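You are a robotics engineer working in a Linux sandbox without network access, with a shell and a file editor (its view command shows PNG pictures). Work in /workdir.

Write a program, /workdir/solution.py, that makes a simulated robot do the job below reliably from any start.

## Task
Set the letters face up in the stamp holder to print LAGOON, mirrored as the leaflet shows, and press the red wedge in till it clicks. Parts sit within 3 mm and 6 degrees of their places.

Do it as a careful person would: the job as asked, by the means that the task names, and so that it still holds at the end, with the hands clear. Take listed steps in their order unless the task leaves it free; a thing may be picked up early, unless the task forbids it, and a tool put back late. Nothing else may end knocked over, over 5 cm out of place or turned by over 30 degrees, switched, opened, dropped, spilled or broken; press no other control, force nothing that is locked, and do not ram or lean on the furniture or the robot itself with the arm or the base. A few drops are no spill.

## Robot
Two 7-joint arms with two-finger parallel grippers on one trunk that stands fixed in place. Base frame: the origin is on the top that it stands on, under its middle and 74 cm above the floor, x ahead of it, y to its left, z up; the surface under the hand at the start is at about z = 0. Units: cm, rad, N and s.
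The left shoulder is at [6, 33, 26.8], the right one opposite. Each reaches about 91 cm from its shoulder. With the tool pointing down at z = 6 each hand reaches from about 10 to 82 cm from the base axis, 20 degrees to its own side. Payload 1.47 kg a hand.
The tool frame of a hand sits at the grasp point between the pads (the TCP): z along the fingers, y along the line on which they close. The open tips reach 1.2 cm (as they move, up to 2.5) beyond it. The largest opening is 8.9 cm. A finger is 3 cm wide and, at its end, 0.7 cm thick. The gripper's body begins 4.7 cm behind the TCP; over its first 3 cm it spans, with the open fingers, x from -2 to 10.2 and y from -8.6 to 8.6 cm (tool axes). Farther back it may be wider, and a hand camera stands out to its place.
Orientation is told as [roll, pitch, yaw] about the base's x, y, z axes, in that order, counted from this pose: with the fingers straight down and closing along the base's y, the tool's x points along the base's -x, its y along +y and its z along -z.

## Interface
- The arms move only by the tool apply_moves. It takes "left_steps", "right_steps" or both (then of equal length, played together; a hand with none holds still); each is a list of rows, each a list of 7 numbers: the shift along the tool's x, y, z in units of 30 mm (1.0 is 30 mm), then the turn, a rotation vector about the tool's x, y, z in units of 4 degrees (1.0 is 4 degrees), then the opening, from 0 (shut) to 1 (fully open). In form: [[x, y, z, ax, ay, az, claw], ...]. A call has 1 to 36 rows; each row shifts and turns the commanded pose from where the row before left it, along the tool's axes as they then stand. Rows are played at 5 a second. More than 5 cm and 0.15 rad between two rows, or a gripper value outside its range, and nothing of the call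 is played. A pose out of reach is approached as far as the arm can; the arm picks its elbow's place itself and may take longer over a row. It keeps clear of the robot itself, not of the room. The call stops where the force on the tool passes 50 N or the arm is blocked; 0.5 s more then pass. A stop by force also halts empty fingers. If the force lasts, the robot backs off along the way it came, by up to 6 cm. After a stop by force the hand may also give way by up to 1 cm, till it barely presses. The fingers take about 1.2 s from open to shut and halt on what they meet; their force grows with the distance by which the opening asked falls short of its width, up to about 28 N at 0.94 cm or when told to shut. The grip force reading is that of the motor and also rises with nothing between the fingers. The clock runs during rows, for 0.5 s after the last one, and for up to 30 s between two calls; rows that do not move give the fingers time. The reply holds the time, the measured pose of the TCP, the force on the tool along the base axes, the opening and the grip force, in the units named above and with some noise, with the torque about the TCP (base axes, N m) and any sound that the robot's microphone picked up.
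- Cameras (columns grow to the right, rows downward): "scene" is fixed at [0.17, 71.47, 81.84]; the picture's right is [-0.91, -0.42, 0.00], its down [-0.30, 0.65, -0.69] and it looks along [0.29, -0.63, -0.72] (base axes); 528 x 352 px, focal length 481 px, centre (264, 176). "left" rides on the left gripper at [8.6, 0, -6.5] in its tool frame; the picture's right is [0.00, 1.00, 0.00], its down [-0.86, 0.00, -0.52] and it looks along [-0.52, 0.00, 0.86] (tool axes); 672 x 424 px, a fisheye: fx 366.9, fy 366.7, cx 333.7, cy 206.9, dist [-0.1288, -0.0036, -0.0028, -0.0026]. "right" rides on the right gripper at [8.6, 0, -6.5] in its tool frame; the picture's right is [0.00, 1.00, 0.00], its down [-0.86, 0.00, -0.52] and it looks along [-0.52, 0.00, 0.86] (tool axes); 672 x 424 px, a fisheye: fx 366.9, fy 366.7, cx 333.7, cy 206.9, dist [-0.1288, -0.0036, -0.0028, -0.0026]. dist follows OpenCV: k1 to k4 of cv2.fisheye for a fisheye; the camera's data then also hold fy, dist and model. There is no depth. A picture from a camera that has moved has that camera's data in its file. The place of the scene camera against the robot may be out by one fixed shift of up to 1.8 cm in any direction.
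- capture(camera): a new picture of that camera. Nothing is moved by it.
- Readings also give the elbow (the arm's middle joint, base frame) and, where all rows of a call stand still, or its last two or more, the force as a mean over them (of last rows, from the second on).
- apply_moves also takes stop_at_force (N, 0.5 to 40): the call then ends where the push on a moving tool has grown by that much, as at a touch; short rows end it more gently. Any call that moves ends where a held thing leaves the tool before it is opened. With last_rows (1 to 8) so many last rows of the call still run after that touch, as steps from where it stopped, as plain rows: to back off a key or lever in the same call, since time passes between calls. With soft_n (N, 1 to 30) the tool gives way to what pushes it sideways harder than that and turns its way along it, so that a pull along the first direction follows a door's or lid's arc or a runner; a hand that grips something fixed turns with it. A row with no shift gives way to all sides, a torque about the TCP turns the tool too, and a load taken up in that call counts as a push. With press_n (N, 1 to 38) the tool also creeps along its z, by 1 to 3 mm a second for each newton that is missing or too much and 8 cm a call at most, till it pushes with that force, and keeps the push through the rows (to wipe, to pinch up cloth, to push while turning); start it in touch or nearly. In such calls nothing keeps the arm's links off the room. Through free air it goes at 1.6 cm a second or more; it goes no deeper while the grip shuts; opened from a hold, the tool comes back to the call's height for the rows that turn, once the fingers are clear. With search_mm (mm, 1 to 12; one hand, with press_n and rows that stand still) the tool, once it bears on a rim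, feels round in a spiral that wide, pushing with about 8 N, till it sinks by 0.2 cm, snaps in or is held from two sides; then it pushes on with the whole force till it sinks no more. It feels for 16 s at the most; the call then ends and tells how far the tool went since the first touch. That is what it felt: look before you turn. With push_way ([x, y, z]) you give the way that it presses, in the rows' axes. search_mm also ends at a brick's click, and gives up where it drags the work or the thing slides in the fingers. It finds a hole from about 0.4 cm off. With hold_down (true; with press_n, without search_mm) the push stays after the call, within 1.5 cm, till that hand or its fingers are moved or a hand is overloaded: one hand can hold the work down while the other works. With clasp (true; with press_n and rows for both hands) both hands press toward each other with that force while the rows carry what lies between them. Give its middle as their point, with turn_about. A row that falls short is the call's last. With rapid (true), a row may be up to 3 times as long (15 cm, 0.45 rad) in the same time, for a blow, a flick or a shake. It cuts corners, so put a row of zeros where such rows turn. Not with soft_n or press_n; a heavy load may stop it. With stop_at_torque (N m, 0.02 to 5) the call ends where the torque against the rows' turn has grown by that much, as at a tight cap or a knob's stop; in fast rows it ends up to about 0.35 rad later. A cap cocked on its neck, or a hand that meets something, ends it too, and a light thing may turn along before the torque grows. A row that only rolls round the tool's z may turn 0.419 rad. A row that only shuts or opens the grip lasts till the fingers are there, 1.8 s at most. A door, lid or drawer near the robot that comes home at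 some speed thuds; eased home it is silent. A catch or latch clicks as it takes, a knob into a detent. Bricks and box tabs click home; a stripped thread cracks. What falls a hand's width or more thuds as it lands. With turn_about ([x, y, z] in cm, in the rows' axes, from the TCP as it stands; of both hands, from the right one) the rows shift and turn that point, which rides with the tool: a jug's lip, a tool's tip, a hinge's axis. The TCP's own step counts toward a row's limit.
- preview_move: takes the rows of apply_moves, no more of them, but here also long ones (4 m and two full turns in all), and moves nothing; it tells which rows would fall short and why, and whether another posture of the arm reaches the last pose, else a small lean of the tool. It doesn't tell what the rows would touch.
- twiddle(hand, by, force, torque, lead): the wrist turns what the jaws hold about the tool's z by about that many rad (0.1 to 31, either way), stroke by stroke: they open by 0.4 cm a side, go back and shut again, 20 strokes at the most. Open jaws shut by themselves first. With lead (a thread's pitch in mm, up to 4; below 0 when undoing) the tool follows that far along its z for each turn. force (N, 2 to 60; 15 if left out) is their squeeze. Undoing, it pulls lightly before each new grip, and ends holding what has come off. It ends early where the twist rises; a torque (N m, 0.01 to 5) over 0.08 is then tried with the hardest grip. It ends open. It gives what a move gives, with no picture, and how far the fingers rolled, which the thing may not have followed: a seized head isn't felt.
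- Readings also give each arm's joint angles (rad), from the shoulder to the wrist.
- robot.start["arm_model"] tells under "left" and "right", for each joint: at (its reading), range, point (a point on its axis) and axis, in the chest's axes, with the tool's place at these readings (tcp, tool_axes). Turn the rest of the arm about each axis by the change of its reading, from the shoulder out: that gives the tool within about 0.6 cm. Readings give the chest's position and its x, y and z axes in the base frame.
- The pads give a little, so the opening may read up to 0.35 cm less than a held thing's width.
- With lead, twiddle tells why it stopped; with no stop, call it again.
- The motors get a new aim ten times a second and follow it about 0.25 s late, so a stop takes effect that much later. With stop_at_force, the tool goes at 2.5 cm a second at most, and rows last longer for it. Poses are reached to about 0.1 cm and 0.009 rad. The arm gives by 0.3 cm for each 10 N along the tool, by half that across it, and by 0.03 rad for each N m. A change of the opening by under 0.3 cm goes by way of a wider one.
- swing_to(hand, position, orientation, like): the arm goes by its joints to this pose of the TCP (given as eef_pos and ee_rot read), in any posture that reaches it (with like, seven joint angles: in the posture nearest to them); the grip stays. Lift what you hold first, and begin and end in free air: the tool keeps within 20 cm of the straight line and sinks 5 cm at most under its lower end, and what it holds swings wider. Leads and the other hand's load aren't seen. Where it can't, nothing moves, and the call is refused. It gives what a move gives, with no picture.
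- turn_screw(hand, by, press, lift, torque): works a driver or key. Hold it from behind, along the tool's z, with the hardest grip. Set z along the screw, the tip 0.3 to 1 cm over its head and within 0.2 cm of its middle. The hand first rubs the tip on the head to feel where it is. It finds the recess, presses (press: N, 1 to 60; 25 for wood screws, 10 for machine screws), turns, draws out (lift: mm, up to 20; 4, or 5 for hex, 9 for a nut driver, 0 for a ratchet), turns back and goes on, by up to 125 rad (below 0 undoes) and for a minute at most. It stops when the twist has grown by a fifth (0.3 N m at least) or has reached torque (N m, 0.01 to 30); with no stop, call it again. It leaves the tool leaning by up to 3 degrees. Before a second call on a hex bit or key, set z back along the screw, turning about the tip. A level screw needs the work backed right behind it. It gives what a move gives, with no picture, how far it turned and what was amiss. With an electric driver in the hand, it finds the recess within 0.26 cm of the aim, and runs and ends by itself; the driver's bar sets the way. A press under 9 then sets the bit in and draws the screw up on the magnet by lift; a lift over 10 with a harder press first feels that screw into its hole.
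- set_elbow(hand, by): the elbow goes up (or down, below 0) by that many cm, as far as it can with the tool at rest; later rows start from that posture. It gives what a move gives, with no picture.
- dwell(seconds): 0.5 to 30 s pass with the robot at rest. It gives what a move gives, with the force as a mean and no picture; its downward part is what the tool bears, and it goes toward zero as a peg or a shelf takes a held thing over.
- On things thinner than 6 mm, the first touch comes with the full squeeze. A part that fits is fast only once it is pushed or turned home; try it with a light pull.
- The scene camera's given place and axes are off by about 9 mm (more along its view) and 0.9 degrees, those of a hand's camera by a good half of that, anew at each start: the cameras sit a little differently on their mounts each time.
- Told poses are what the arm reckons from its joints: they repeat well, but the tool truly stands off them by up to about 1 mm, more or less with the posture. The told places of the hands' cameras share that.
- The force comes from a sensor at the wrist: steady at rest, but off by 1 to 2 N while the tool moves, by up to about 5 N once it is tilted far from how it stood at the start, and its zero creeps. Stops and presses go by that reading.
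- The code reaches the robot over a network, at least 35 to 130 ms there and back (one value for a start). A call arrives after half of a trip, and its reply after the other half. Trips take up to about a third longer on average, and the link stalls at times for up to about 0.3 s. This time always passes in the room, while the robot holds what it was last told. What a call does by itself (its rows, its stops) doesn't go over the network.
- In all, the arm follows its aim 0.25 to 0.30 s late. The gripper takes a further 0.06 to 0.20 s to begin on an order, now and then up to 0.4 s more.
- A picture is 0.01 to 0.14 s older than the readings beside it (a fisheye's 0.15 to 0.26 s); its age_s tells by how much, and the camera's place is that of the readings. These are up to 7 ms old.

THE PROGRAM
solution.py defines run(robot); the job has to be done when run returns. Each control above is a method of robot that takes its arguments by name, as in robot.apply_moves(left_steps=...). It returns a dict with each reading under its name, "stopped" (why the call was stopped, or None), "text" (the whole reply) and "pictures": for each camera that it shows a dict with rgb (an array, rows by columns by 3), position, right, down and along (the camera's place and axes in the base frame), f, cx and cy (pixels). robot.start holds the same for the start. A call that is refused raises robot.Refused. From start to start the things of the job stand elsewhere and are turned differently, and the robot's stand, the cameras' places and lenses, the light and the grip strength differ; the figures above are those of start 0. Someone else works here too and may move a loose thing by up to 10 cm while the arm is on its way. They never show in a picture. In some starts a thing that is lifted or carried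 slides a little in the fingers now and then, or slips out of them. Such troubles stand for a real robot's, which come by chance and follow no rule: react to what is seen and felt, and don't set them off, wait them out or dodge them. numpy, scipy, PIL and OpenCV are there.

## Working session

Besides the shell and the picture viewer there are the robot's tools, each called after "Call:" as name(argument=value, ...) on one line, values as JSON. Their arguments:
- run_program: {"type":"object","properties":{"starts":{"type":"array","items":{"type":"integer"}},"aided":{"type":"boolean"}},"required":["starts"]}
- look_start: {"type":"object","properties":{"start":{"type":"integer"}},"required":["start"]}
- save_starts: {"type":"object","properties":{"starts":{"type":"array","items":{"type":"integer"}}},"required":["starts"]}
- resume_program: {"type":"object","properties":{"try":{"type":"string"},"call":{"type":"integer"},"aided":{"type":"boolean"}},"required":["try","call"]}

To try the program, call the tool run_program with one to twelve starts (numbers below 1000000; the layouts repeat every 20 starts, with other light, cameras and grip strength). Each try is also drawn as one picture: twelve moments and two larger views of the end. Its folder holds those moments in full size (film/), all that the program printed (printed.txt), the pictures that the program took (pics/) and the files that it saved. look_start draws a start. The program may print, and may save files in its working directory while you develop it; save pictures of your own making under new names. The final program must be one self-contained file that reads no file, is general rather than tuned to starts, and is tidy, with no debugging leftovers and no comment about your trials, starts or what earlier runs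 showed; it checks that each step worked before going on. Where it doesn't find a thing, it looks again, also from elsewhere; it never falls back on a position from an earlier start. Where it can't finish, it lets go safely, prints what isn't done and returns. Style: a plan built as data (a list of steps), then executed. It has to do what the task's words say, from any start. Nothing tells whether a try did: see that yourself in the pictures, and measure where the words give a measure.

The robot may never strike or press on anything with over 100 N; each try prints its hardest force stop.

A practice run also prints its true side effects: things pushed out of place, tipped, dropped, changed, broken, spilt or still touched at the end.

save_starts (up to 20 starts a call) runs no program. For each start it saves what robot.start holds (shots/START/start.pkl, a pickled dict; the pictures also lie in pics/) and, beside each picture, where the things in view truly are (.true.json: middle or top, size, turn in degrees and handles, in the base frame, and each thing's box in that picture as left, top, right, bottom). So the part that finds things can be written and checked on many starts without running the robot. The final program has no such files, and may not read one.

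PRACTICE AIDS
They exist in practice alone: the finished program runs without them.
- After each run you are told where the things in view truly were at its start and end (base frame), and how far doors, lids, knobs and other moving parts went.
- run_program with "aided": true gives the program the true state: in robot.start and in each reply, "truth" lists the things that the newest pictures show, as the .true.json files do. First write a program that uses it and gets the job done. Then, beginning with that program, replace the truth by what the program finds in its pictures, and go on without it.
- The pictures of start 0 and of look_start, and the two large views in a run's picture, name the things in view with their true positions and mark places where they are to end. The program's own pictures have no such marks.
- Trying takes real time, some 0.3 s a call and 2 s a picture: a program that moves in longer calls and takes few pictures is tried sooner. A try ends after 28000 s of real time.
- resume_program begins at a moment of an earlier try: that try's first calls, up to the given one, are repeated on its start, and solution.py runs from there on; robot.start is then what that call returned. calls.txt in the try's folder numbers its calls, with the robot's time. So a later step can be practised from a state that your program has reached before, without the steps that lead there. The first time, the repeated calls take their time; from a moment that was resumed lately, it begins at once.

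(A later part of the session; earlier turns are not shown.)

```bash
cd /workdir; ls -la . src dev; wc -l src/*.py; cat src/p1_base.py
```

```text
.:
total 15920
drwxr-xr-x  8 agent agent    4096 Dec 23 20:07 .
drwxr-xr-x 22 root  root     4096 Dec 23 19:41 ..
drwxr-xr-x  2 agent agent    4096 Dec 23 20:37 dev
-rw-r--r--  1 agent agent 3363590 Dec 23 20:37 m.png
-rw-r--r--  1 agent agent 4825515 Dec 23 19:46 m_hand.png
-rw-r--r--  1 agent agent 6294658 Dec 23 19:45 m_scene.png
drwxr-xr-x  2 agent agent    4096 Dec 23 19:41 pics
-rw-r--r--  1 agent agent 1746984 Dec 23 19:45 r0.png
drwxr-xr-x 22 agent agent    4096 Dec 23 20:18 runs
drwxr-xr-x 22 agent agent    4096 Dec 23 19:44 shots
-rw-r--r--  1 agent agent   26189 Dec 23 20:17 solution.py
drwxr-xr-x  2 agent agent    4096 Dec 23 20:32 src
drwxr-xr-x  3 agent agent    4096 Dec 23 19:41 start0

dev:
total 9780
drwxr-xr-x 2 agent agent    4096 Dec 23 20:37 .
drwxr-xr-x 8 agent agent    4096 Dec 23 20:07 ..
-rw-r--r-- 1 agent agent    2128 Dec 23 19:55 basic.py
-rw-r--r-- 1 agent agent    5510 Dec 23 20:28 cal.pkl
-rw-r--r-- 1 agent agent    1260 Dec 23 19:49 cam0.py
-rw-r--r-- 1 agent agent     969 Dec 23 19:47 e1.py
-rw-r--r-- 1 agent agent    1630 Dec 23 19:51 e2.py
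-rw-r--r-- 1 agent agent    2308 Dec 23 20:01 e3.py
-rw-r--r-- 1 agent agent    1592 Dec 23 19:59 e4.py
-rw-r--r-- 1 agent agent    3269 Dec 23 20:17 e5.py
-rw-r--r-- 1 agent agent    7369 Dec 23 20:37 fits.pkl
-rw-r--r-- 1 agent agent 9892474 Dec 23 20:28 glyphs.pkl
-rw-r--r-- 1 agent agent    1530 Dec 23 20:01 kin0.py
-rw-r--r-- 1 agent agent    1272 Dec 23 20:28 load.py
-rw-r--r-- 1 agent agent     850 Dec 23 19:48 mont.py
-rw-r--r-- 1 agent agent     458 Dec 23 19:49 t1.py
-rw-r--r-- 1 agent agent    2673 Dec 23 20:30 t10.py
-rw-r--r-- 1 agent agent    1497 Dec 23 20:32 t11.py
-rw-r--r-- 1 agent agent    1703 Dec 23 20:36 t12.py
-rw-r--r-- 1 agent agent    1137 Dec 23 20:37 t13.py
-rw-r--r-- 1 agent agent    3320 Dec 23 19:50 t2.py
-rw-r--r-- 1 agent agent     390 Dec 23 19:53 t3.py
-rw-r--r-- 1 agent agent    1377 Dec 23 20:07 t4.py
-rw-r--r-- 1 agent agent    1265 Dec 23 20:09 t5.py
-rw-r--r-- 1 agent agent    1303 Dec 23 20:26 t6.py
-rw-r--r-- 1 agent agent    1421 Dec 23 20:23 t7.py
-rw-r--r-- 1 agent agent    1545 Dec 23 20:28 t8.py
-rw-r--r-- 1 agent agent     829 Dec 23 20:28 t9.py

src:
total 72
drwxr-xr-x 2 agent agent  4096 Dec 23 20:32 .
drwxr-xr-x 8 agent agent  4096 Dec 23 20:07 ..
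-rw-r--r-- 1 agent agent  4720 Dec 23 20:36 p1_base.py
-rw-r--r-- 1 agent agent  6123 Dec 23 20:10 p2_arm.py
-rw-r--r-- 1 agent agent 10663 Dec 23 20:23 p3_view.py
-rw-r--r-- 1 agent agent  5686 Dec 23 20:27 p4_fixed.py
-rw-r--r-- 1 agent agent 15214 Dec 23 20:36 p5_pieces.py
-rw-r--r-- 1 agent agent  9237 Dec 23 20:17 p6_hand.py
  152 src/p1_base.py
  114 src/p2_arm.py
  216 src/p3_view.py
  109 src/p4_fixed.py
  270 src/p5_pieces.py
  177 src/p6_hand.py
 1038 total
"""Sets LAGOON in the stamp holder and locks the line with the red wedge.

Lengths are in cm and angles in rad unless a name says otherwise. A pose is a 4 x 4 matrix in the base frame.
A piece's own axes: x along the line of type (towards the teal stop once it is set), y up the letter, z out of its face.
"""
import itertools
from dataclasses import dataclass
from functools import lru_cache

import cv2
import numpy as np
from numpy.lib.stride_tricks import sliding_window_view
from scipy.sparse import csr_matrix
from scipy.spatial.transform import Rotation

# ------------------------------------------------------------------ the kit

WORD = "LAGOON"
WEDGE = "wedge"
LETTER_WIDTHS = {"L": 1.8, "A": 2.1, "G": 2.4, "O": 2.6, "N": 2.0, "C": 2.2, "E": 1.6, "M": 2.7}
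LETTER_DEPTH = 2.8
LETTER_HEIGHT = 2.4
LETTER_CHAMFER = (0.15, 0.2)
WEDGE_SIZE = (1.4, 2.8, 2.2)
WEDGE_CHAMFER = (0.25, 0.35)
STROKE_WIDTH = 0.25


def arc(first, last, count):
    return [(np.cos(angle), np.sin(angle)) for angle in np.radians(np.linspace(first, last, count))]


# The strokes as they stand on the faces, mirrored, in a square from -1 to 1.
STROKES = {"L": [[(0.8, 1), (0.8, -1), (-1, -1)]],
           "A": [[(-1, -1), (0, 1), (1, -1)], [(-0.68, -0.36), (0.68, -0.36)]],
           "G": [arc(133, -172, 17) + [(-0.1, -0.14)]],
           "O": [arc(0, 360, 21)],
           "N": [[(-1, 1), (-1, -1), (1, 1), (1, -1)]],
           "C": [arc(133, -133, 15)],
           "E": [[(-1, 1), (0.87, 1), (0.87, -1), (-1, -1)], [(0.87, 0), (-0.7, 0)]],
           "M": [[(-1, -1), (-1, 1), (0, -0.42), (1, 1), (1, -1)]]}

BOARD_SIZE = np.array([62.0, 26.0, 1.2])
HOLDER_OUTSIDE = np.array([8.55, 2.05])
CHANNEL = np.array([7.585, 1.485])
CHANNEL_FLOOR = 3.2
RAIL_TOP = 4.0
LEAFLET_SIZE = np.array([42.0, 19.3, 26.5])

# ------------------------------------------------------------------ geometry

X, Y, Z = np.eye(3)
DOWN = np.diag([-1.0, 1.0, -1.0])
CORNERS = np.array(list(itertools.product((-1.0, 1.0), repeat=3)))


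class Trouble(Exception):
    """A step did not work; the text says why."""


def unit(v):
    return v / (np.linalg.norm(v, axis=-1, keepdims=True) + 1e-12)


def turn(vector):
    return Rotation.from_rotvec(vector).as_matrix()


def turn_vector(matrix):
    return Rotation.from_matrix(matrix).as_rotvec()


def frame(position=(0, 0, 0), axes=np.eye(3)):
    position, axes = np.asarray(position, float), np.asarray(axes, float)
    pose = np.zeros(np.broadcast_shapes(position.shape[:-1], axes.shape[:-2]) + (4, 4))
    pose[..., :3, :3], pose[..., :3, 3], pose[..., 3, 3] = axes, position, 1.0
    return pose


def flat(x, y, yaw, z=0.0):
    return frame((x, y, z), turn(yaw * Z))


def inverse(pose):
    return np.linalg.inv(pose)


def carry(pose, points):
    """Points given in a pose's axes, told in its parent's."""
    return np.asarray(points, float) @ np.swapaxes(pose[..., :3, :3], -1, -2) + pose[..., None, :3, 3]


def spot(pose, point):
    return pose[:3, :3] @ np.asarray(point, float) + pose[:3, 3]


def shifted(pose, by):
    return frame(by) @ pose


def nudged(pose, change):
    """A pose shifted and turned in its own axes by six numbers."""
    change = np.asarray(change, float)
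    return pose @ frame(change[..., :3], turn(change[..., 3:6]))


def heading(pose):
    return np.arctan2(pose[1, 0], pose[0, 0])


def wrapped(angle, period=2 * np.pi):
    return (angle + period / 2) % period - period / 2


def tool_axes(yaw, lean=0.0):
    """Fingers down, turned about the vertical, then leant about their closing line (above 0 lifts the camera)."""
    return turn(yaw * Z) @ DOWN @ turn(lean * Y)


def grid(*axes):
    return np.array(list(itertools.product(*axes)), float)


@dataclass
class Box:
    pose: np.ndarray
    size: np.ndarray

    @property
    def centre(self):
        return self.pose[:3, 3]

    def corners(self):
        return carry(self.pose, CORNERS * self.size / 2)

    def distance(self, points):
        out = np.abs((points - self.centre) @ self.pose[:3, :3]) - self.size / 2
        return np.linalg.norm(np.maximum(out, 0), axis=-1) + np.minimum(out.max(-1), 0)

    def hides(self, eye, points):
        """Whether the box lies between the eye and each point."""
        start = (eye - self.centre) @ self.pose[:3, :3]
        way = (points - eye) @ self.pose[:3, :3] + 1e-9
        a, b = (-self.size / 2 - start) / way, (self.size / 2 - start) / way
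        enter, leave = np.minimum(a, b).max(-1), np.maximum(a, b).min(-1)
        return (enter < leave) & (enter < 0.995) & (leave > 0)


def span(low, high, pose=np.eye(4)):
    low, high = np.array(low, float), np.array(high, float)
    return Box(pose @ frame((low + high) / 2), np.abs(high - low))
```

```bash
cd /workdir; cat src/p2_arm.py; cat src/p6_hand.py
```

```text
# ------------------------------------------------------------------ the robot's shape

FULL_GAP = 8.88
CAMERA_IN_TOOL = frame((8.6, 0, -6.5), np.array([[0, 1, 0], [-0.856, 0, -0.517], [-0.517, 0, 0.856]]).T)
STAND = [span((-4.5, -4.5, 0), (4.5, 4.5, 8)), span((-14, -3.5, 6), (7.5, 3.5, 14)),
         span((-2.5, -2.5, 0), (2.5, 2.5, 90), frame((0.5, 0, 11), turn(-0.28 * Y)))]


def tip_reach(gap):
    """How far the finger tips stand beyond the TCP; the fingers ride on links 5.5 cm long."""
    return np.sqrt(5.5 ** 2 - (gap / 2 - 0.89) ** 2) - 3.0


def finger_boxes(gap, pose=np.eye(4)):
    tip, inner = tip_reach(gap), gap / 2
    return [span((-x, side * inner, tip - top), (x, side * (inner + thick), tip - low), pose)
            for side in (-1, 1) for x, thick, low, top in ((1.5, 0.7, 0, 2.2), (1.5, 1.4, 2.0, 5.4), (1.8, 4.1, 5.0, 9.0))]


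def hand_balls(gap):
    """The hand as balls (x, y, z, radius) in the tool's axes; the first group is the lower part of the fingers."""
    tip, inner = tip_reach(gap), gap / 2
    across = np.linspace(-1.3, 1.3, 7)
    fingers = [(x, side * (inner + out), tip - up, 0.2) for side in (-1, 1) for x in across
               for out, up in ((0.2, 0.2), (0.5, 0.2), (0.2, 0.9), (0.5, 0.9), (0.2, 1.6), (1.2, 2.2), (1.2, 3.4))]
    body = [(x, side * (inner + out), tip - up, 1.0) for side in (-1, 1) for x in (-0.9, 0.9)
            for out, up in ((0.9, 4.6), (2.2, 5.8), (3.2, 6.4), (3.0, 8.0))]
    body += [(0, y, -6.8, 2.1) for y in (-2.5, 0, 2.5)]
    body += [(0, y, z, 3.7) for y in (-1.6, 1.6) for z in (-10, -13)]
    body += [(x, y, z, 1.0) for x, z in ((9.2, -5.7), (7.8, -5.9), (9.4, -7.6)) for y in (-1.2, 1.2)]
    body += [(7.4, 0, -9, 1.6), (5.6, 0, -11.5, 1.6)]
    body += [(0, 0, z, 4.6) for z in (-16, -19.5, -23, -26)]
    return np.array(fingers), np.array(body)


class Chain:
    """One arm's kinematics, for many postures at a time."""

    def __init__(self, start, hand):
        model = start["arm_model"][hand]
        chest = frame(start["chest position"], np.array(start["chest axes"]).T)
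        self.at, self.range = np.array(model["at"]), np.array(model["range"])
        self.points = carry(chest, model["point"])
        self.axes = unit(np.array(model["axis"]) @ chest[:3, :3].T)
        self.tool = chest @ frame(model["tcp"], np.array(model["tool_axes"]).T)
        self.shoulder = self.points[0]
        self.sense = np.sign(self.axes[0, 2])

    def forward(self, q):
        """The tool's pose, and a point on each joint's axis with that axis."""
        q = np.atleast_2d(q)
        link, points, axes = np.tile(np.eye(4), (len(q), 1, 1)), [], []
        for point, axis, angle in zip(self.points, self.axes, (q - self.at).T):
            points.append(link[:, :3, :3] @ point + link[:, :3, 3])
            axes.append(link[:, :3, :3] @ axis)
            joint = turn(angle[:, None] * axis)
            link = link @ frame(point - joint @ point, joint)
        return link @ self.tool, np.stack(points, 1), np.stack(axes, 1)

    def solve(self, poses):
        """Postures with the elbow up, in the arm's own upright plane, and whether each is of use."""
        poses = np.reshape(poses, (-1, 4, 4))
        wrist = poses[:, :3, 3] - 12 * poses[:, :3, 2] - self.shoulder
        bearing = np.arctan2(wrist[:, 1], wrist[:, 0])
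        yaw = np.arctan2(-poses[:, 0, 1], poses[:, 1, 1])
        q = np.tile([0, -0.2, 0, 2.2, 0, 1.1, 0], (len(poses), 1))
        q[:, 0], q[:, 6] = self.sense * bearing, self.sense * wrapped(bearing - yaw + np.pi)
        free = [0, 1, 3, 4, 5, 6]
        for _ in range(24):
            tool, points, axes = self.forward(q)
            miss = np.c_[(poses - tool)[:, :3, 3] / 30, turn_vector(poses[:, :3, :3] @ tool[:, :3, :3].swapaxes(1, 2))]
            if np.abs(miss).max() < 1e-4:
                break
            effect = np.concatenate([np.cross(axes, tool[:, None, :3, 3] - points) / 30, axes], 2)[:, free]
            step = np.linalg.solve(effect @ effect.swapaxes(1, 2) + 1e-4 * np.eye(6), effect @ miss[..., None])[..., 0]
            q[:, free] += step / np.maximum(1, np.abs(step).max(1, keepdims=True) / 0.4)
        q[:, [0, 4, 6]] = wrapped(q[:, [0, 4, 6]])
        spare = np.minimum(q - self.range[:, 0], self.range[:, 1] - q)
        usable = (spare > [0.1, 0.1, 0, 0.04, 0.2, 0.2, 0.08]).all(1) & (q[:, 3] > 0.6) & (q[:, 5] > 0.2)
        return q, usable & (np.abs(miss).max(1) < 2e-3)

    def balls(self, q):
        """The tool's pose and the links as balls: those about the shoulder, and those from the elbow on."""
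        tool, points, axes = self.forward(q)
        shoulder, upper, elbow, wrist = (points[:, i] for i in (1, 2, 3, 5))
        forearm = unit(wrist - elbow)
        bend = wrist - axes[:, 4] * np.sum((wrist - elbow) * axes[:, 4], 1, keepdims=True)
        near = [(shoulder * [1, 1, t], 5.0) for t in (0.15, 0.3, 0.45, 0.6, 0.75)] + [(shoulder * [1, 1, -0.05], 6.6)]
        near += [(shoulder + axes[:, 1] * side + (upper - shoulder) * t, 5.4)
                 for side, t in ((-1.5, 0), (4, 0), (9, 0), (9, 0.25), (7, 0.45))]
        near += [(shoulder + (upper - shoulder) * t, 5.4) for t in (0.5, 0.65, 0.8)]
        far = [(elbow + axes[:, 3] * side, 5.5) for side in (-5, 0, 5)]
        far += [(bend + (wrist - bend) * t, 5.0) for t in (0.1, 0.3, 0.5, 0.7)]
        far += [(wrist + axes[:, 5] * side - forearm * back, 4.6) for side in (-3, 3) for back in (0, 5)]
        return tool, *(np.stack([np.c_[c, np.full(len(c), r)] for c, r in group], 1) for group in (near, far))


def place_balls(poses, balls):
    centres = carry(poses, balls[:, :3])
    return np.concatenate([centres, np.broadcast_to(balls[:, 3:], centres.shape[:-1] + (1,))], -1)


def room_to_boxes(balls, boxes):
    room = np.full(balls.shape[:-2], np.inf)
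    for box in boxes:
        room = np.minimum(room, (box.distance(balls[..., :3]) - balls[..., 3]).min(-1))
    return room


def room_to_balls(a, b):
    apart = np.linalg.norm(a[..., :, None, :3] - b[..., None, :, :3], axis=-1)
    return (apart - a[..., :, None, 3] - b[..., None, :, 3]).min((-1, -2))


# ------------------------------------------------------------------ driving one arm

ROW_SHIFT = 3.0
ROW_TURN = np.radians(4)
ALL_YAWS = np.radians(np.arange(0, 360, 15))


class Hand:
    """One arm: its readings, its moves and the room that it needs."""

    def __init__(self, robot, name, bench):
        self.robot, self.name, self.bench = robot, name, bench
        self.chain = Chain(robot.start, name)
        self.mount = Mount()
        self.other = None
        self.load = None
        self.claw = 1.0
        self.note(robot.start)
        self.aim = self.pose
        self.camera = inverse(self.pose) @ View(robot.start["pictures"][name], self.mount, self.pose, self.gap).told

    def note(self, reply):
        angles = Rotation.from_euler("xyz", reply[self.name + "_ee_rot"])
        self.pose = frame(reply[self.name + "_eef_pos"], angles.as_matrix() @ DOWN)
        self.q = np.array(reply[self.name + "_joint angles"], float)
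        self.gap = float(reply[self.name + "_finger_gap"])
        self.force = np.array(reply[self.name + "_wrist_force"], float)
        self.heard = " ".join(line for line in reply["text"].splitlines() if line.startswith("heard"))
        self.stopped = reply["stopped"] or ""
        self.fell_short = "out of reach" in reply["text"]

    def picture(self):
        self.note(self.robot.dwell(seconds=0.5))
        picture = self.robot.capture(camera=self.name)["pictures"][self.name]
        view = View(picture, self.mount, self.pose, self.gap)
        view.tool = view.told @ inverse(self.camera)
        return view

    # ---- room

    def slack(self, q, boxes, gap=None, load=None, margins=(1.2, 1.5)):
        """For each posture, the room that is left over the margins (of the fingers and load, of all else)."""
        tool, near, far = self.chain.balls(q)
        fingers, body = hand_balls(self.gap if gap is None else gap)
        if load is not None:
            fingers = np.vstack([fingers, np.c_[load.corners(), np.zeros(8)]])
        fingers, body = place_balls(tool, fingers), place_balls(tool, body)
        moving = np.concatenate([body, far], 1)
        other_tool, other_near, other_far = self.other.chain.balls(self.other.q)
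        other = np.concatenate([other_near, other_far, place_balls(other_tool, hand_balls(FULL_GAP)[1])], 1)
        return np.min([room_to_boxes(fingers, boxes) - margins[0],
                       room_to_boxes(moving, boxes) - margins[1],
                       room_to_boxes(np.concatenate([moving, near, fingers[:, ::7]], 1), STAND) - 1.5,
                       room_to_balls(np.concatenate([body[:, :-2], fingers[:, ::7]], 1), near[:, :9]) - 1.0,
                       room_to_balls(np.concatenate([moving, near], 1), other) - 2.0], axis=0)

    def travel_cost(self, q, start=None):
        return (np.abs(q - (self.q if start is None else start)) * [1.5, 1.5, 1, 1, 1, 1, 0.7]).max(-1)

    def route(self, pose, q):
        """Poses with their postures that lead to the goal by swings clear of everything, or None."""
        boxes = self.bench.obstacles()
        inward = -self.bench.holder[:3, 1] if self.bench.holder is not None else -X
        lifts = [np.zeros(3), 5 * Z, 9 * Z + 5 * inward, 18 * Z + 5 * inward, 10 * Z - 6 * inward]
        hubs = [frame(self.chain.shoulder * [1, 1, 0] + turn(bearing * Z) @ (33, 0, height), tool_axes(bearing + yaw))
                for bearing in self.chain.sense * np.array([0.2, 0.8]) for yaw in (np.pi, 2.0, -2.0) for height in (20, 36)]
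        poses = [shifted(end, lift) for end in (self.pose, pose) for lift in lifts] + hubs
        postures, usable = self.chain.solve(np.array(poses))
        first, last = 0, len(lifts)
        postures[first], postures[last], usable[first], usable[last] = self.q, q, True, True
        room = self.slack(postures, boxes, load=self.load)
        least = min(0.0, room[first] - 0.15, room[last] - 0.15)
        nodes = np.flatnonzero(usable & (room >= least))
        cost = np.array([self.travel_cost(postures, start) + 0.5 for start in postures])
        clear = {}

        def is_clear(a, b):
            if (a, b) not in clear:
                shares = np.linspace(0, 1, int(8 + 16 * cost[a, b]))[:, None]
                way = postures[a] + shares * (postures[b] - postures[a])
                clear[a, b] = self.slack(way, boxes, load=self.load).min() >= least
            return clear[a, b]

        between = [n for n in nodes if n not in (first, last)]
        ways = [(first, *via, last) for count in range(3) for via in itertools.permutations(between, count)]
        ways += [(first, a, b, c, last) for a in between if a < last for b in between if b >= 2 * last
                 for c in between if last < c < 2 * last]
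        for way in sorted(ways, key=lambda w: sum(cost[a, b] for a, b in zip(w, w[1:]))):
            legs = list(zip(way, way[1:]))
            if all(clear.get(leg, True) for leg in legs) and all(is_clear(*leg) for leg in legs):
                return [(poses[n], postures[n]) for n in way[1:]]
        return None

    # ---- moves

    def swing(self, pose, q):
        angles = Rotation.from_matrix(pose[:3, :3] @ DOWN).as_euler("xyz")
        self.note(self.robot.swing_to(hand=self.name, position=pose[:3, 3].tolist(), orientation=angles.tolist(),
                                      like=q.tolist()))
        self.aim = self.pose if self.stopped else pose

    def travel(self, pose):
        """Goes through free air to a pose; tells whether it got there."""
        q, usable = self.chain.solve(pose)
        route = self.route(pose, q[0]) if usable[0] else None
        if route is None:
            return False
        try:
            for leg in route:
                self.swing(*leg)
                if self.stopped:
                    return False
        except self.robot.Refused:
            return False
        return np.linalg.norm((self.pose - pose)[:3, 3]) < 0.5

    def rows(self, pose, step):
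        shift, twist = (pose - self.aim)[:3, 3], turn_vector(self.aim[:3, :3].T @ pose[:3, :3])
        count = int(np.clip(np.ceil(max(np.linalg.norm(shift) / step, np.linalg.norm(twist) / 0.1)), 1, 34))
        return [[*((self.aim[:3, :3] @ turn(twist * i / count)).T @ shift / count / ROW_SHIFT).tolist(),
                 *(twist / count / ROW_TURN).tolist(), self.claw] for i in range(count)]

    def line(self, pose, step=2.5, **guards):
        """Goes straight to a pose; tells whether it got there without a stop."""
        self.note(self.robot.apply_moves(**{self.name + "_steps": self.rows(pose, step)}, **guards))
        arrived = not (self.stopped or self.fell_short)
        if arrived:
            self.aim = pose
        elif "force on the tool changed" in self.stopped:
            self.aim = frame(self.pose[:3, 3], pose[:3, :3])
        else:
            self.aim = self.pose
        return arrived

    def can_line(self, *poses):
        """Asks the robot whether it could go straight through these poses."""
        rows, start = [], self.aim
        for pose in poses:
            step = inverse(start) @ pose
            rows.append([*(step[:3, 3] / ROW_SHIFT).tolist(), *(turn_vector(step[:3, :3]) / ROW_TURN).tolist(), self.claw])
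            start = pose
        return "fall short" not in self.robot.preview_move(**{self.name + "_steps": rows})["text"]

    def set_gap(self, gap):
        self.claw = float(np.clip(gap / FULL_GAP, 0, 1))
        self.note(self.robot.apply_moves(**{self.name + "_steps": [[0, 0, 0, 0, 0, 0, self.claw]] * 2}))
        if self.stopped:
            self.aim = self.pose

    # ---- looking

    def look(self, target, side, distance, within=0.5, yaws=ALL_YAWS):
        """A picture of a point from about that direction and distance, or None where there is no way to take it."""
        side = unit(np.asarray(side, float))
        axes = np.array([tool_axes(yaw, lean) for yaw, lean in grid(yaws, np.radians([-30, -15, 0, 15, 30, 45]))])
        poses, costs = [], []
        for (across, down), farther in itertools.product(((0, -0.05), (0, -0.3), (0.3, -0.15), (-0.3, -0.15)), (0, 3, 7)):
            rays = axes @ self.camera[:3, :3] @ unit(np.array([across, down, 1.0]))
            off = np.arccos(np.clip(-rays @ side, -1, 1))
            places = target - rays * (distance + farther) - axes @ self.camera[:3, 3]
            poses.append(frame(places, axes)[off < within])
            costs.append(4 * off[off < within] + 0.12 * farther + np.hypot(across, down))
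        poses, costs = np.concatenate(poses), np.concatenate(costs)
        boxes = self.bench.obstacles()
        for batch in np.array_split(np.argsort(costs), max(1, len(costs) // 150)):
            if not len(batch):
                break
            q, usable = self.chain.solve(poses[batch])
            usable &= self.slack(q, boxes, load=self.load) > 0
            usable &= [not any(box.hides(eye, target[None])[0] for box in self.bench.screens())
                       for eye in (poses[batch] @ self.camera)[:, :3, 3]]
            for index in batch[usable][np.argsort((costs[batch] + 0.35 * self.travel_cost(q))[usable])][:4]:
                if self.travel(poses[index]):
                    return self.picture()
        return None
```

```bash
cd /workdir; cat src/p3_view.py; cat src/p4_fixed.py
```

```text
# ------------------------------------------------------------------ pictures

class Mount:
    """How a hand camera truly sits, as a correction to its told pose, and the cast of its colours."""

    def __init__(self):
        self.change = np.zeros(6)
        self.cast = np.zeros(2)


class View:
    """One picture of a hand camera."""

    def __init__(self, picture, mount, tool, gap):
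        self.rgb = np.asarray(picture["rgb"], np.float32)
        axes = np.array([picture["right"], picture["down"], picture["along"]], float).T
        self.told = frame(picture["position"], Rotation.from_matrix(axes).as_matrix())
        self.focal = np.array([picture["f"], picture.get("fy", picture["f"])], float)
        self.middle = np.array([picture["cx"], picture["cy"]], float)
        self.bend = np.array(picture.get("dist", (0, 0, 0, 0)), float)
        self.mount, self.tool, self.gap = mount, tool, gap
        self.smooth = cv2.GaussianBlur(self.rgb, (0, 0), 0.7)
        self.align()

    def align(self):
        """Takes up the mount's latest corrections and marks the pixels that show the room and not the hand."""
        self.pose = nudged(self.told, self.mount.change)
        self.eye = self.pose[:3, 3]
        self.tones = tones(self.smooth) - np.float32([0, *self.mount.cast])
        rows, cols = np.indices(self.rgb.shape[:2])
        free = (np.hypot(cols - self.middle[0], rows - self.middle[1]) < 0.875 * self.focal[0]).astype(np.uint8)
        lattice = grid(*[np.linspace(-0.5, 0.5, 4)] * 3)
        for part in finger_boxes(self.gap, self.tool) + [span((-2.2, -5, -4.6), (2.2, 5, -6), self.tool)]:
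            outline = self.pixels(carry(part.pose, lattice * (part.size + 0.12)))
            cv2.fillConvexPoly(free, cv2.convexHull(outline.astype(np.int32)), 0)
        free[:3], free[-3:], free[:, :3], free[:, -3:] = 0, 0, 0, 0
        self.free = free

    def pixels(self, points, pose=None):
        pose = self.pose if pose is None else pose
        local = (np.asarray(points, float) - pose[:3, 3]) @ pose[:3, :3]
        aside = np.hypot(local[..., 0], local[..., 1]) + 1e-9
        angle = np.arctan2(aside, local[..., 2])
        square = np.minimum(angle, 1.2) ** 2
        bent = angle * np.polyval([*self.bend[::-1], 1.0], square)
        return local[..., :2] * (bent / aside)[..., None] * self.focal + self.middle

    def read(self, image, pixels):
        """An image's values at any array of pixel positions."""
        shape, count = pixels.shape[:-1], int(np.prod(pixels.shape[:-1]))
        sheet = np.zeros((count // 1024 + 1, 1024, 2), np.float32)
        sheet.reshape(-1, 2)[:count] = pixels.reshape(-1, 2)
        values = cv2.remap(image, sheet, None, cv2.INTER_LINEAR)
        return values.reshape((-1,) + image.shape[2:])[:count].reshape(shape + image.shape[2:])

    def tones_at(self, points):
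        return self.read(self.tones, self.pixels(points))

    def shows(self, points, blockers=()):
        points = np.asarray(points, float)
        seen = self.read(self.free, self.pixels(points)) > 0
        for box in blockers:
            seen &= ~box.hides(self.eye, points)
        return seen

    def scale(self, point):
        """Pixels for each cm at a point."""
        offset = point - self.eye
        distance = np.linalg.norm(offset, axis=-1)
        angle = np.arccos(np.clip(offset @ self.pose[:3, 2] / distance, -1, 1))
        return self.focal[0] / distance * np.maximum(1 + 2 * self.bend[0] * angle ** 2, 0.3)


def tones(rgb):
    """Colours as logarithms: lightness, red over green, green over blue. Shade changes only the first."""
    mix = np.float32([[0.4, 1, 0], [0.45, -1, 1], [0.15, 0, -1]])
    return np.log(np.asarray(rgb, np.float32) + 8) @ mix


def sheet_points(pose, half_x, half_y, step):
    """A raster over a pose's x-y plane: columns run along x and rows along y."""
    xs, ys = (np.arange(-round(half / step), round(half / step) + 1) * step for half in (half_x, half_y))
    return pose[:3, 3] + xs[None, :, None] * pose[:3, 0] + ys[:, None, None] * pose[:3, 1]


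def match_sheet(view, image, pattern, step, centre, reach, yaws):
    """Where near a point a level pattern lies: (likeness, pose)."""
    half = (np.array(pattern.shape[1::-1]) - 1) / 2 * step
    best = (-1.0, None)
    for yaw in yaws:
        sheet = flat(centre[0], centre[1], yaw, centre[2])
        picture = view.read(image, view.pixels(sheet_points(sheet, *(half + round(reach / step) * step), step)))
        likeness = cv2.matchTemplate(picture, pattern, cv2.TM_CCOEFF_NORMED)
        _, top, _, place = cv2.minMaxLoc(likeness)
        if top > best[0]:
            best = (top, sheet @ frame((*(np.array(place) - round(reach / step)) * step, 0)))
    return best


# ------------------------------------------------------------------ fitting outlines to pictures

class Outline:
    """Points along a thing's edges. A line is (start, end, ways): it shows to an eye on the side of either way."""

    def __init__(self, edges, strokes=(), step=0.35):
        rows = []
        for is_stroke, (start, end, ways) in [(0, edge) for edge in edges] + [(1, stroke) for stroke in strokes]:
            start, end = np.array(start, float), np.array(end, float)
            count = max(1, round(np.linalg.norm(end - start) / step))
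            rows += [[*start + (end - start) * (i + 0.5) / count, *unit(end - start), *unit(np.array(ways[0], float)),
                      *unit(np.array(ways[-1], float)), is_stroke] for i in range(count)]
        self.points, self.along, self.way, self.other_way, stroke = np.split(np.array(rows), [3, 6, 9, 12], 1)
        self.stroke = stroke[:, 0] > 0

    def project(self, view, pose, blockers=()):
        """For one pose or many: the points' pixels, their edges' directions in the picture, and which of them show."""
        points, axes = carry(pose, self.points), np.swapaxes(pose[..., :3, :3], -1, -2)
        pixels = view.pixels(points)
        along = unit(view.pixels(points + 0.01 * self.along @ axes) - pixels)
        sight = unit(view.eye - points) @ pose[..., :3, :3]
        facing = np.maximum(np.sum(sight * self.way, -1), np.sum(sight * self.other_way, -1)) > 0.12
        shown = facing & (np.abs(np.sum(sight * self.along, -1)) < 0.95) & (view.read(view.free, pixels) > 0)
        for box in blockers:
            shown &= ~box.hides(view.eye, points)
        return pixels, along, shown


@dataclass
class Trace:
    """The edges that one picture shows near an outline."""
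    view: View
    points: np.ndarray
    pixels: np.ndarray
    across: np.ndarray
    expected: int

    def misses(self, pose, camera=None, slip=0.0):
        return np.sum((self.view.pixels(carry(pose, self.points), camera) + slip - self.pixels) * self.across, -1)


def trace(view, outline, pose, reach, blockers=(), slip=0.0):
    """Seeks each point's edge, or the middle of its dark stroke, within so many pixels across it."""
    pixels, along, shown = outline.project(view, pose, blockers)
    pixels, along, stroke = pixels[shown] + slip, along[shown], outline.stroke[shown]
    across = along[:, ::-1] * [1, -1]
    flank = int(np.clip(round(2 * 0.2 * view.scale(pose[:3, 3])), 3, 16))
    count = int(2 * reach) + 1
    offsets = np.arange(-count - flank, count + flank + 1) / 2
    spots = pixels[:, None] + offsets[:, None] * across[:, None]
    profile = np.mean([view.read(view.smooth, spots + run * along[:, None]) for run in (-2, -1, 0, 1, 2)], 0)

    def at(shift):
        return profile[:, flank + shift:flank + shift + 2 * count + 1]

    step = (at(2) - at(-2)) / (profile.mean(1, keepdims=True) + 8)
    step = np.sqrt(step.mean(-1) ** 2 + 6 * step.var(-1))
    dip = ((at(flank) + at(-flank)) / 2 - (at(-1) + at(0) + at(1)) / 3).mean(-1) / (profile.mean((1, 2))[:, None] + 8)
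    strength = np.where(stroke[:, None], dip, step)
    before, here, after = strength[:, :-2], strength[:, 1:-1], strength[:, 2:]
    offsets = offsets[flank + 1:-flank - 1]
    worth = np.where((here >= before) & (here > after), np.clip(here, 0, 0.3) * np.exp(-(offsets / reach) ** 2), 0)
    pick = np.arange(len(worth)), worth.argmax(1)
    fine = 0.25 * (before - after)[pick] / np.minimum((before - 2 * here + after)[pick], -1e-9)
    pixels = pixels + (offsets[pick[1]] + np.clip(fine, -0.3, 0.3))[:, None] * across
    found = (worth[pick] > 0) & (here[pick] > 0.045) & (view.read(view.free, pixels) > 0)
    return Trace(view, outline.points[shown][found], pixels[found], across[found], int(shown.sum()))


def adjust(misses, sigmas, change, rounds=3):
    """Robust least squares: the change that best nulls the misses (pixels), given how large its parts may be."""
    for _ in range(rounds):
        now = misses(change)
        if not len(now):
            break
        slope = np.stack([(misses(change + 1e-4 * part) - now) / 1e-4 for part in np.eye(len(sigmas))], 1)
        weight = 1 / (1 + (now / max(0.6, 1.5 * np.median(np.abs(now)))) ** 2)
        change = change - np.linalg.solve(slope.T @ (slope * weight[:, None]) + np.diag(sigmas ** -2),
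                                          slope.T @ (weight * now) + change / sigmas ** 2)
    return change


def moved(pose, change, axes=np.eye(3)):
    """A pose shifted and turned about its own origin by six numbers told in the given axes."""
    change = np.asarray(change, float)
    return frame(pose[:3, 3] + change[..., :3] @ axes.T, turn(change[..., 3:6] @ axes.T) @ pose[:3, :3])


LEVEL = np.array([2.0, 2.0, 0.004, 0.001, 0.001, 1.0])
LOOSE = np.array([1.0, 1.0, 1.0, 0.3, 0.3, 0.3])


@dataclass
class Fit:
    pose: np.ndarray
    support: float
    slips: np.ndarray


def fit_outline(outline, pose, views, give, reaches=(0.25, 0.15, 0.1), blockers=(), axes=np.eye(3)):
    """Draws an outline to the pictures' edges. Its support is the share of its points that have found theirs."""
    scales = [view.scale(pose[:3, 3]) for view in views]
    sigmas = np.r_[give, np.repeat(scales, 2) * 0.02]
    change = np.zeros(len(sigmas))

    def misses(trial):
        placed = moved(pose, trial, axes)
        return np.concatenate([t.misses(placed, slip=slip) for t, slip in zip(traces, trial[6:].reshape(-1, 2))])

    for reach in reaches:
        traces = [trace(view, outline, moved(pose, change, axes), max(2.0, reach * scale), blockers, slip)
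                  for view, scale, slip in zip(views, scales, change[6:].reshape(-1, 2))]
        change = adjust(misses, sigmas, change, 2)
    support = np.sum(1 / (1 + (misses(change) / 1.2) ** 4)) / max(sum(t.expected for t in traces), 12)
    return Fit(moved(pose, change, axes), float(support), change[6:].reshape(-1, 2))


# ------------------------------------------------------------------ the holder, the board and the leaflet

BOARD_RGB = (200, 184, 133)
LEAFLET_LEAN = np.radians(20)


def holder_outline():
    """The rim's inner edges, and its outer ones where the wall below them is turned away."""
    edges = []
    for sign in (-1, 1):
        for out, along in ((X, Y), (Y, X)):
            half = along * (CHANNEL @ along[:2] - 0.25)
            for size, way in ((CHANNEL, Z), (HOLDER_OUTSIDE, -sign * out + 0.06 * Z)):
                middle = sign * out * (size @ out[:2]) + RAIL_TOP * Z
                edges += [(middle - half, middle + half, [way])] * (2 if out is X else 1)
    return Outline(edges, step=0.4)


HOLDER_OUTLINE = holder_outline()


def holder_pattern(step):
    x, y, _ = np.moveaxis(sheet_points(np.eye(4), 10, 3.5, step), -1, 0)
    paint = np.tile(np.float32(BOARD_RGB), x.shape + (1,))
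    rim = (np.abs(x) < HOLDER_OUTSIDE[0]) & (np.abs(y) < HOLDER_OUTSIDE[1])
    paint[rim] = (205, 185, 85)
    paint[rim & (x > CHANNEL[0])] = (75, 145, 125)
    paint[(np.abs(x) < CHANNEL[0]) & (np.abs(y) < CHANNEL[1])] = (115, 80, 50)
    return cv2.GaussianBlur(tones(paint), (0, 0), 0.7)


def spot_holder(view, near=None):
    """The holder's pose from one picture, sought about every teal patch or else near a pose; None where it isn't."""
    if near is None:
        sheet = sheet_points(frame((35, 0, RAIL_TOP)), 30, 50, 0.25)
        redness, seen = view.tones_at(sheet)[..., 1], view.shows(sheet)
        teal = seen & (redness < np.median(redness[seen]) - 0.35)
        _, labels, stats, _ = cv2.connectedComponentsWithStats(teal.astype(np.uint8))
        stops = [sheet[labels == i].mean(0) for i in range(1, len(stats)) if 15 < stats[i, 4] < 160]
        guesses = [(stop - 8.05 * turn(yaw * Z)[:, 0], 1.0, [yaw])
                   for stop in stops for yaw in np.radians(np.arange(0, 360, 4))]
    else:
        guesses = [(spot(near, (RAIL_TOP + rise) * Z), 3.5, heading(near) + np.radians(np.arange(-4, 5)))
                   for rise in (-1, -0.5, 0, 0.5, 1)]
    step, stress = 0.25 if near is None else 0.125, np.float32([0.15, 1, 0])
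    image, pattern = view.tones * stress, holder_pattern(step) * stress
    found = [match_sheet(view, image, pattern, step, *guess) for guess in guesses]
    likeness, pose = max(found, key=lambda match: match[0], default=(0, None))
    return shifted(pose, -RAIL_TOP * Z) if likeness > 0.5 else None


def calibrate(views, holder):
    """Finds how the camera sits on the hand from pictures of the holder; gives the holder's pose, or None."""
    mount, traces = views[0].mount, []
    for view in views:
        rough = spot_holder(view, holder)
        if rough is not None:
            fit = fit_outline(HOLDER_OUTLINE, rough, [view], LOOSE * [1, 1, 1, 0.03, 0.03, 1])
            traces += [trace(view, HOLDER_OUTLINE, fit.pose, 2.0)] * (fit.support > 0.5)
    if len(traces) < 3:
        return None
    sigmas = np.r_[[0.3] * 3, [0.006] * 3, LEVEL, np.tile([0.012] * 3 + [0.0004] * 3, len(traces))]
    change = np.r_[mount.change, np.zeros(len(sigmas) - 6)]

    def misses(trial):
        return np.concatenate([t.misses(moved(holder, trial[6:12]), nudged(t.view.told, trial[:6] + own))
                               for t, own in zip(traces, trial[12:].reshape(-1, 6))])

    change = adjust(misses, sigmas, change, 8)
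    if np.median(np.abs(misses(change))) > 0.8:
        return None
    holder = moved(holder, change[6:12])
    board = sheet_points(shifted(holder, BOARD_SIZE[2] * Z), 20, 11, 1.0)
    seen = np.concatenate([t.view.tones_at(board)[t.view.shows(board)] for t in traces])
    mount.change, mount.cast = change[:6], mount.cast + (np.median(seen, 0) - tones(BOARD_RGB))[1:]
    for view in views:
        view.align()
    return flat(holder[0, 3], holder[1, 3], heading(holder))


def leaflet_front(pose):
    """The leaflet's printed side, from the pose of the middle of its foot: x along the foot, z up the sheet."""
    return pose @ frame(axes=turn(-LEAFLET_LEAN * X))


def spot_leaflet(views, holder):
    """The pose of the middle of the leaflet's foot: where a white margin borders on the table. None if unseen."""
    half = LEAFLET_SIZE[0] / 2
    rim = [((x, 0, 0), Z) for x in np.linspace(-half + 1, half - 1, 14)]
    rim += [((side * half, 0, z), -side * X) for side in (-1, 1) for z in np.linspace(1, 13, 7)]
    points, inward = np.array(rim).swapaxes(0, 1)
    best, likeness = holder @ frame((0, 19, 0)), 0
    for along, ahead, degrees in (((12, 5), (6, 31), (10, 15)), ((14, 71), (0.3, 3), (1, 3)), ((0.6, 7), (0.5, 7), (1.5, 7))):
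        xs, ys, yaws = (np.linspace(-reach, reach, count) for reach, count in (along, ahead, degrees))
        changes = grid(xs, ys, [0], [0], [0], np.radians(yaws))
        poses, total, count = nudged(best, changes), 0, 0
        for view in views:
            white = np.clip((0.3 - view.tones[..., 1:].sum(-1)) / 0.15, 0, 1) * (view.smooth.min(-1) > 45)
            white = cv2.morphologyEx(white.astype(np.float32), cv2.MORPH_CLOSE, np.ones((7, 7), np.uint8))
            inner, outer = (view.pixels(carry(leaflet_front(poses), points + inward * by)) for by in (0.4, -0.4))
            seen = view.read(view.free, inner) * view.read(view.free, outer)
            total = total + np.sum((view.read(white, inner) - view.read(white, outer)) * seen, 1)
            count = count + seen.sum(1)
        scores = total / (count + 4)
        likeness = scores.max()
        best = nudged(best, np.average(changes, 0, np.exp((scores - likeness) / 0.01)) if along[0] < 1 else changes[scores.argmax()])
    return best if likeness > 0.3 else None
```

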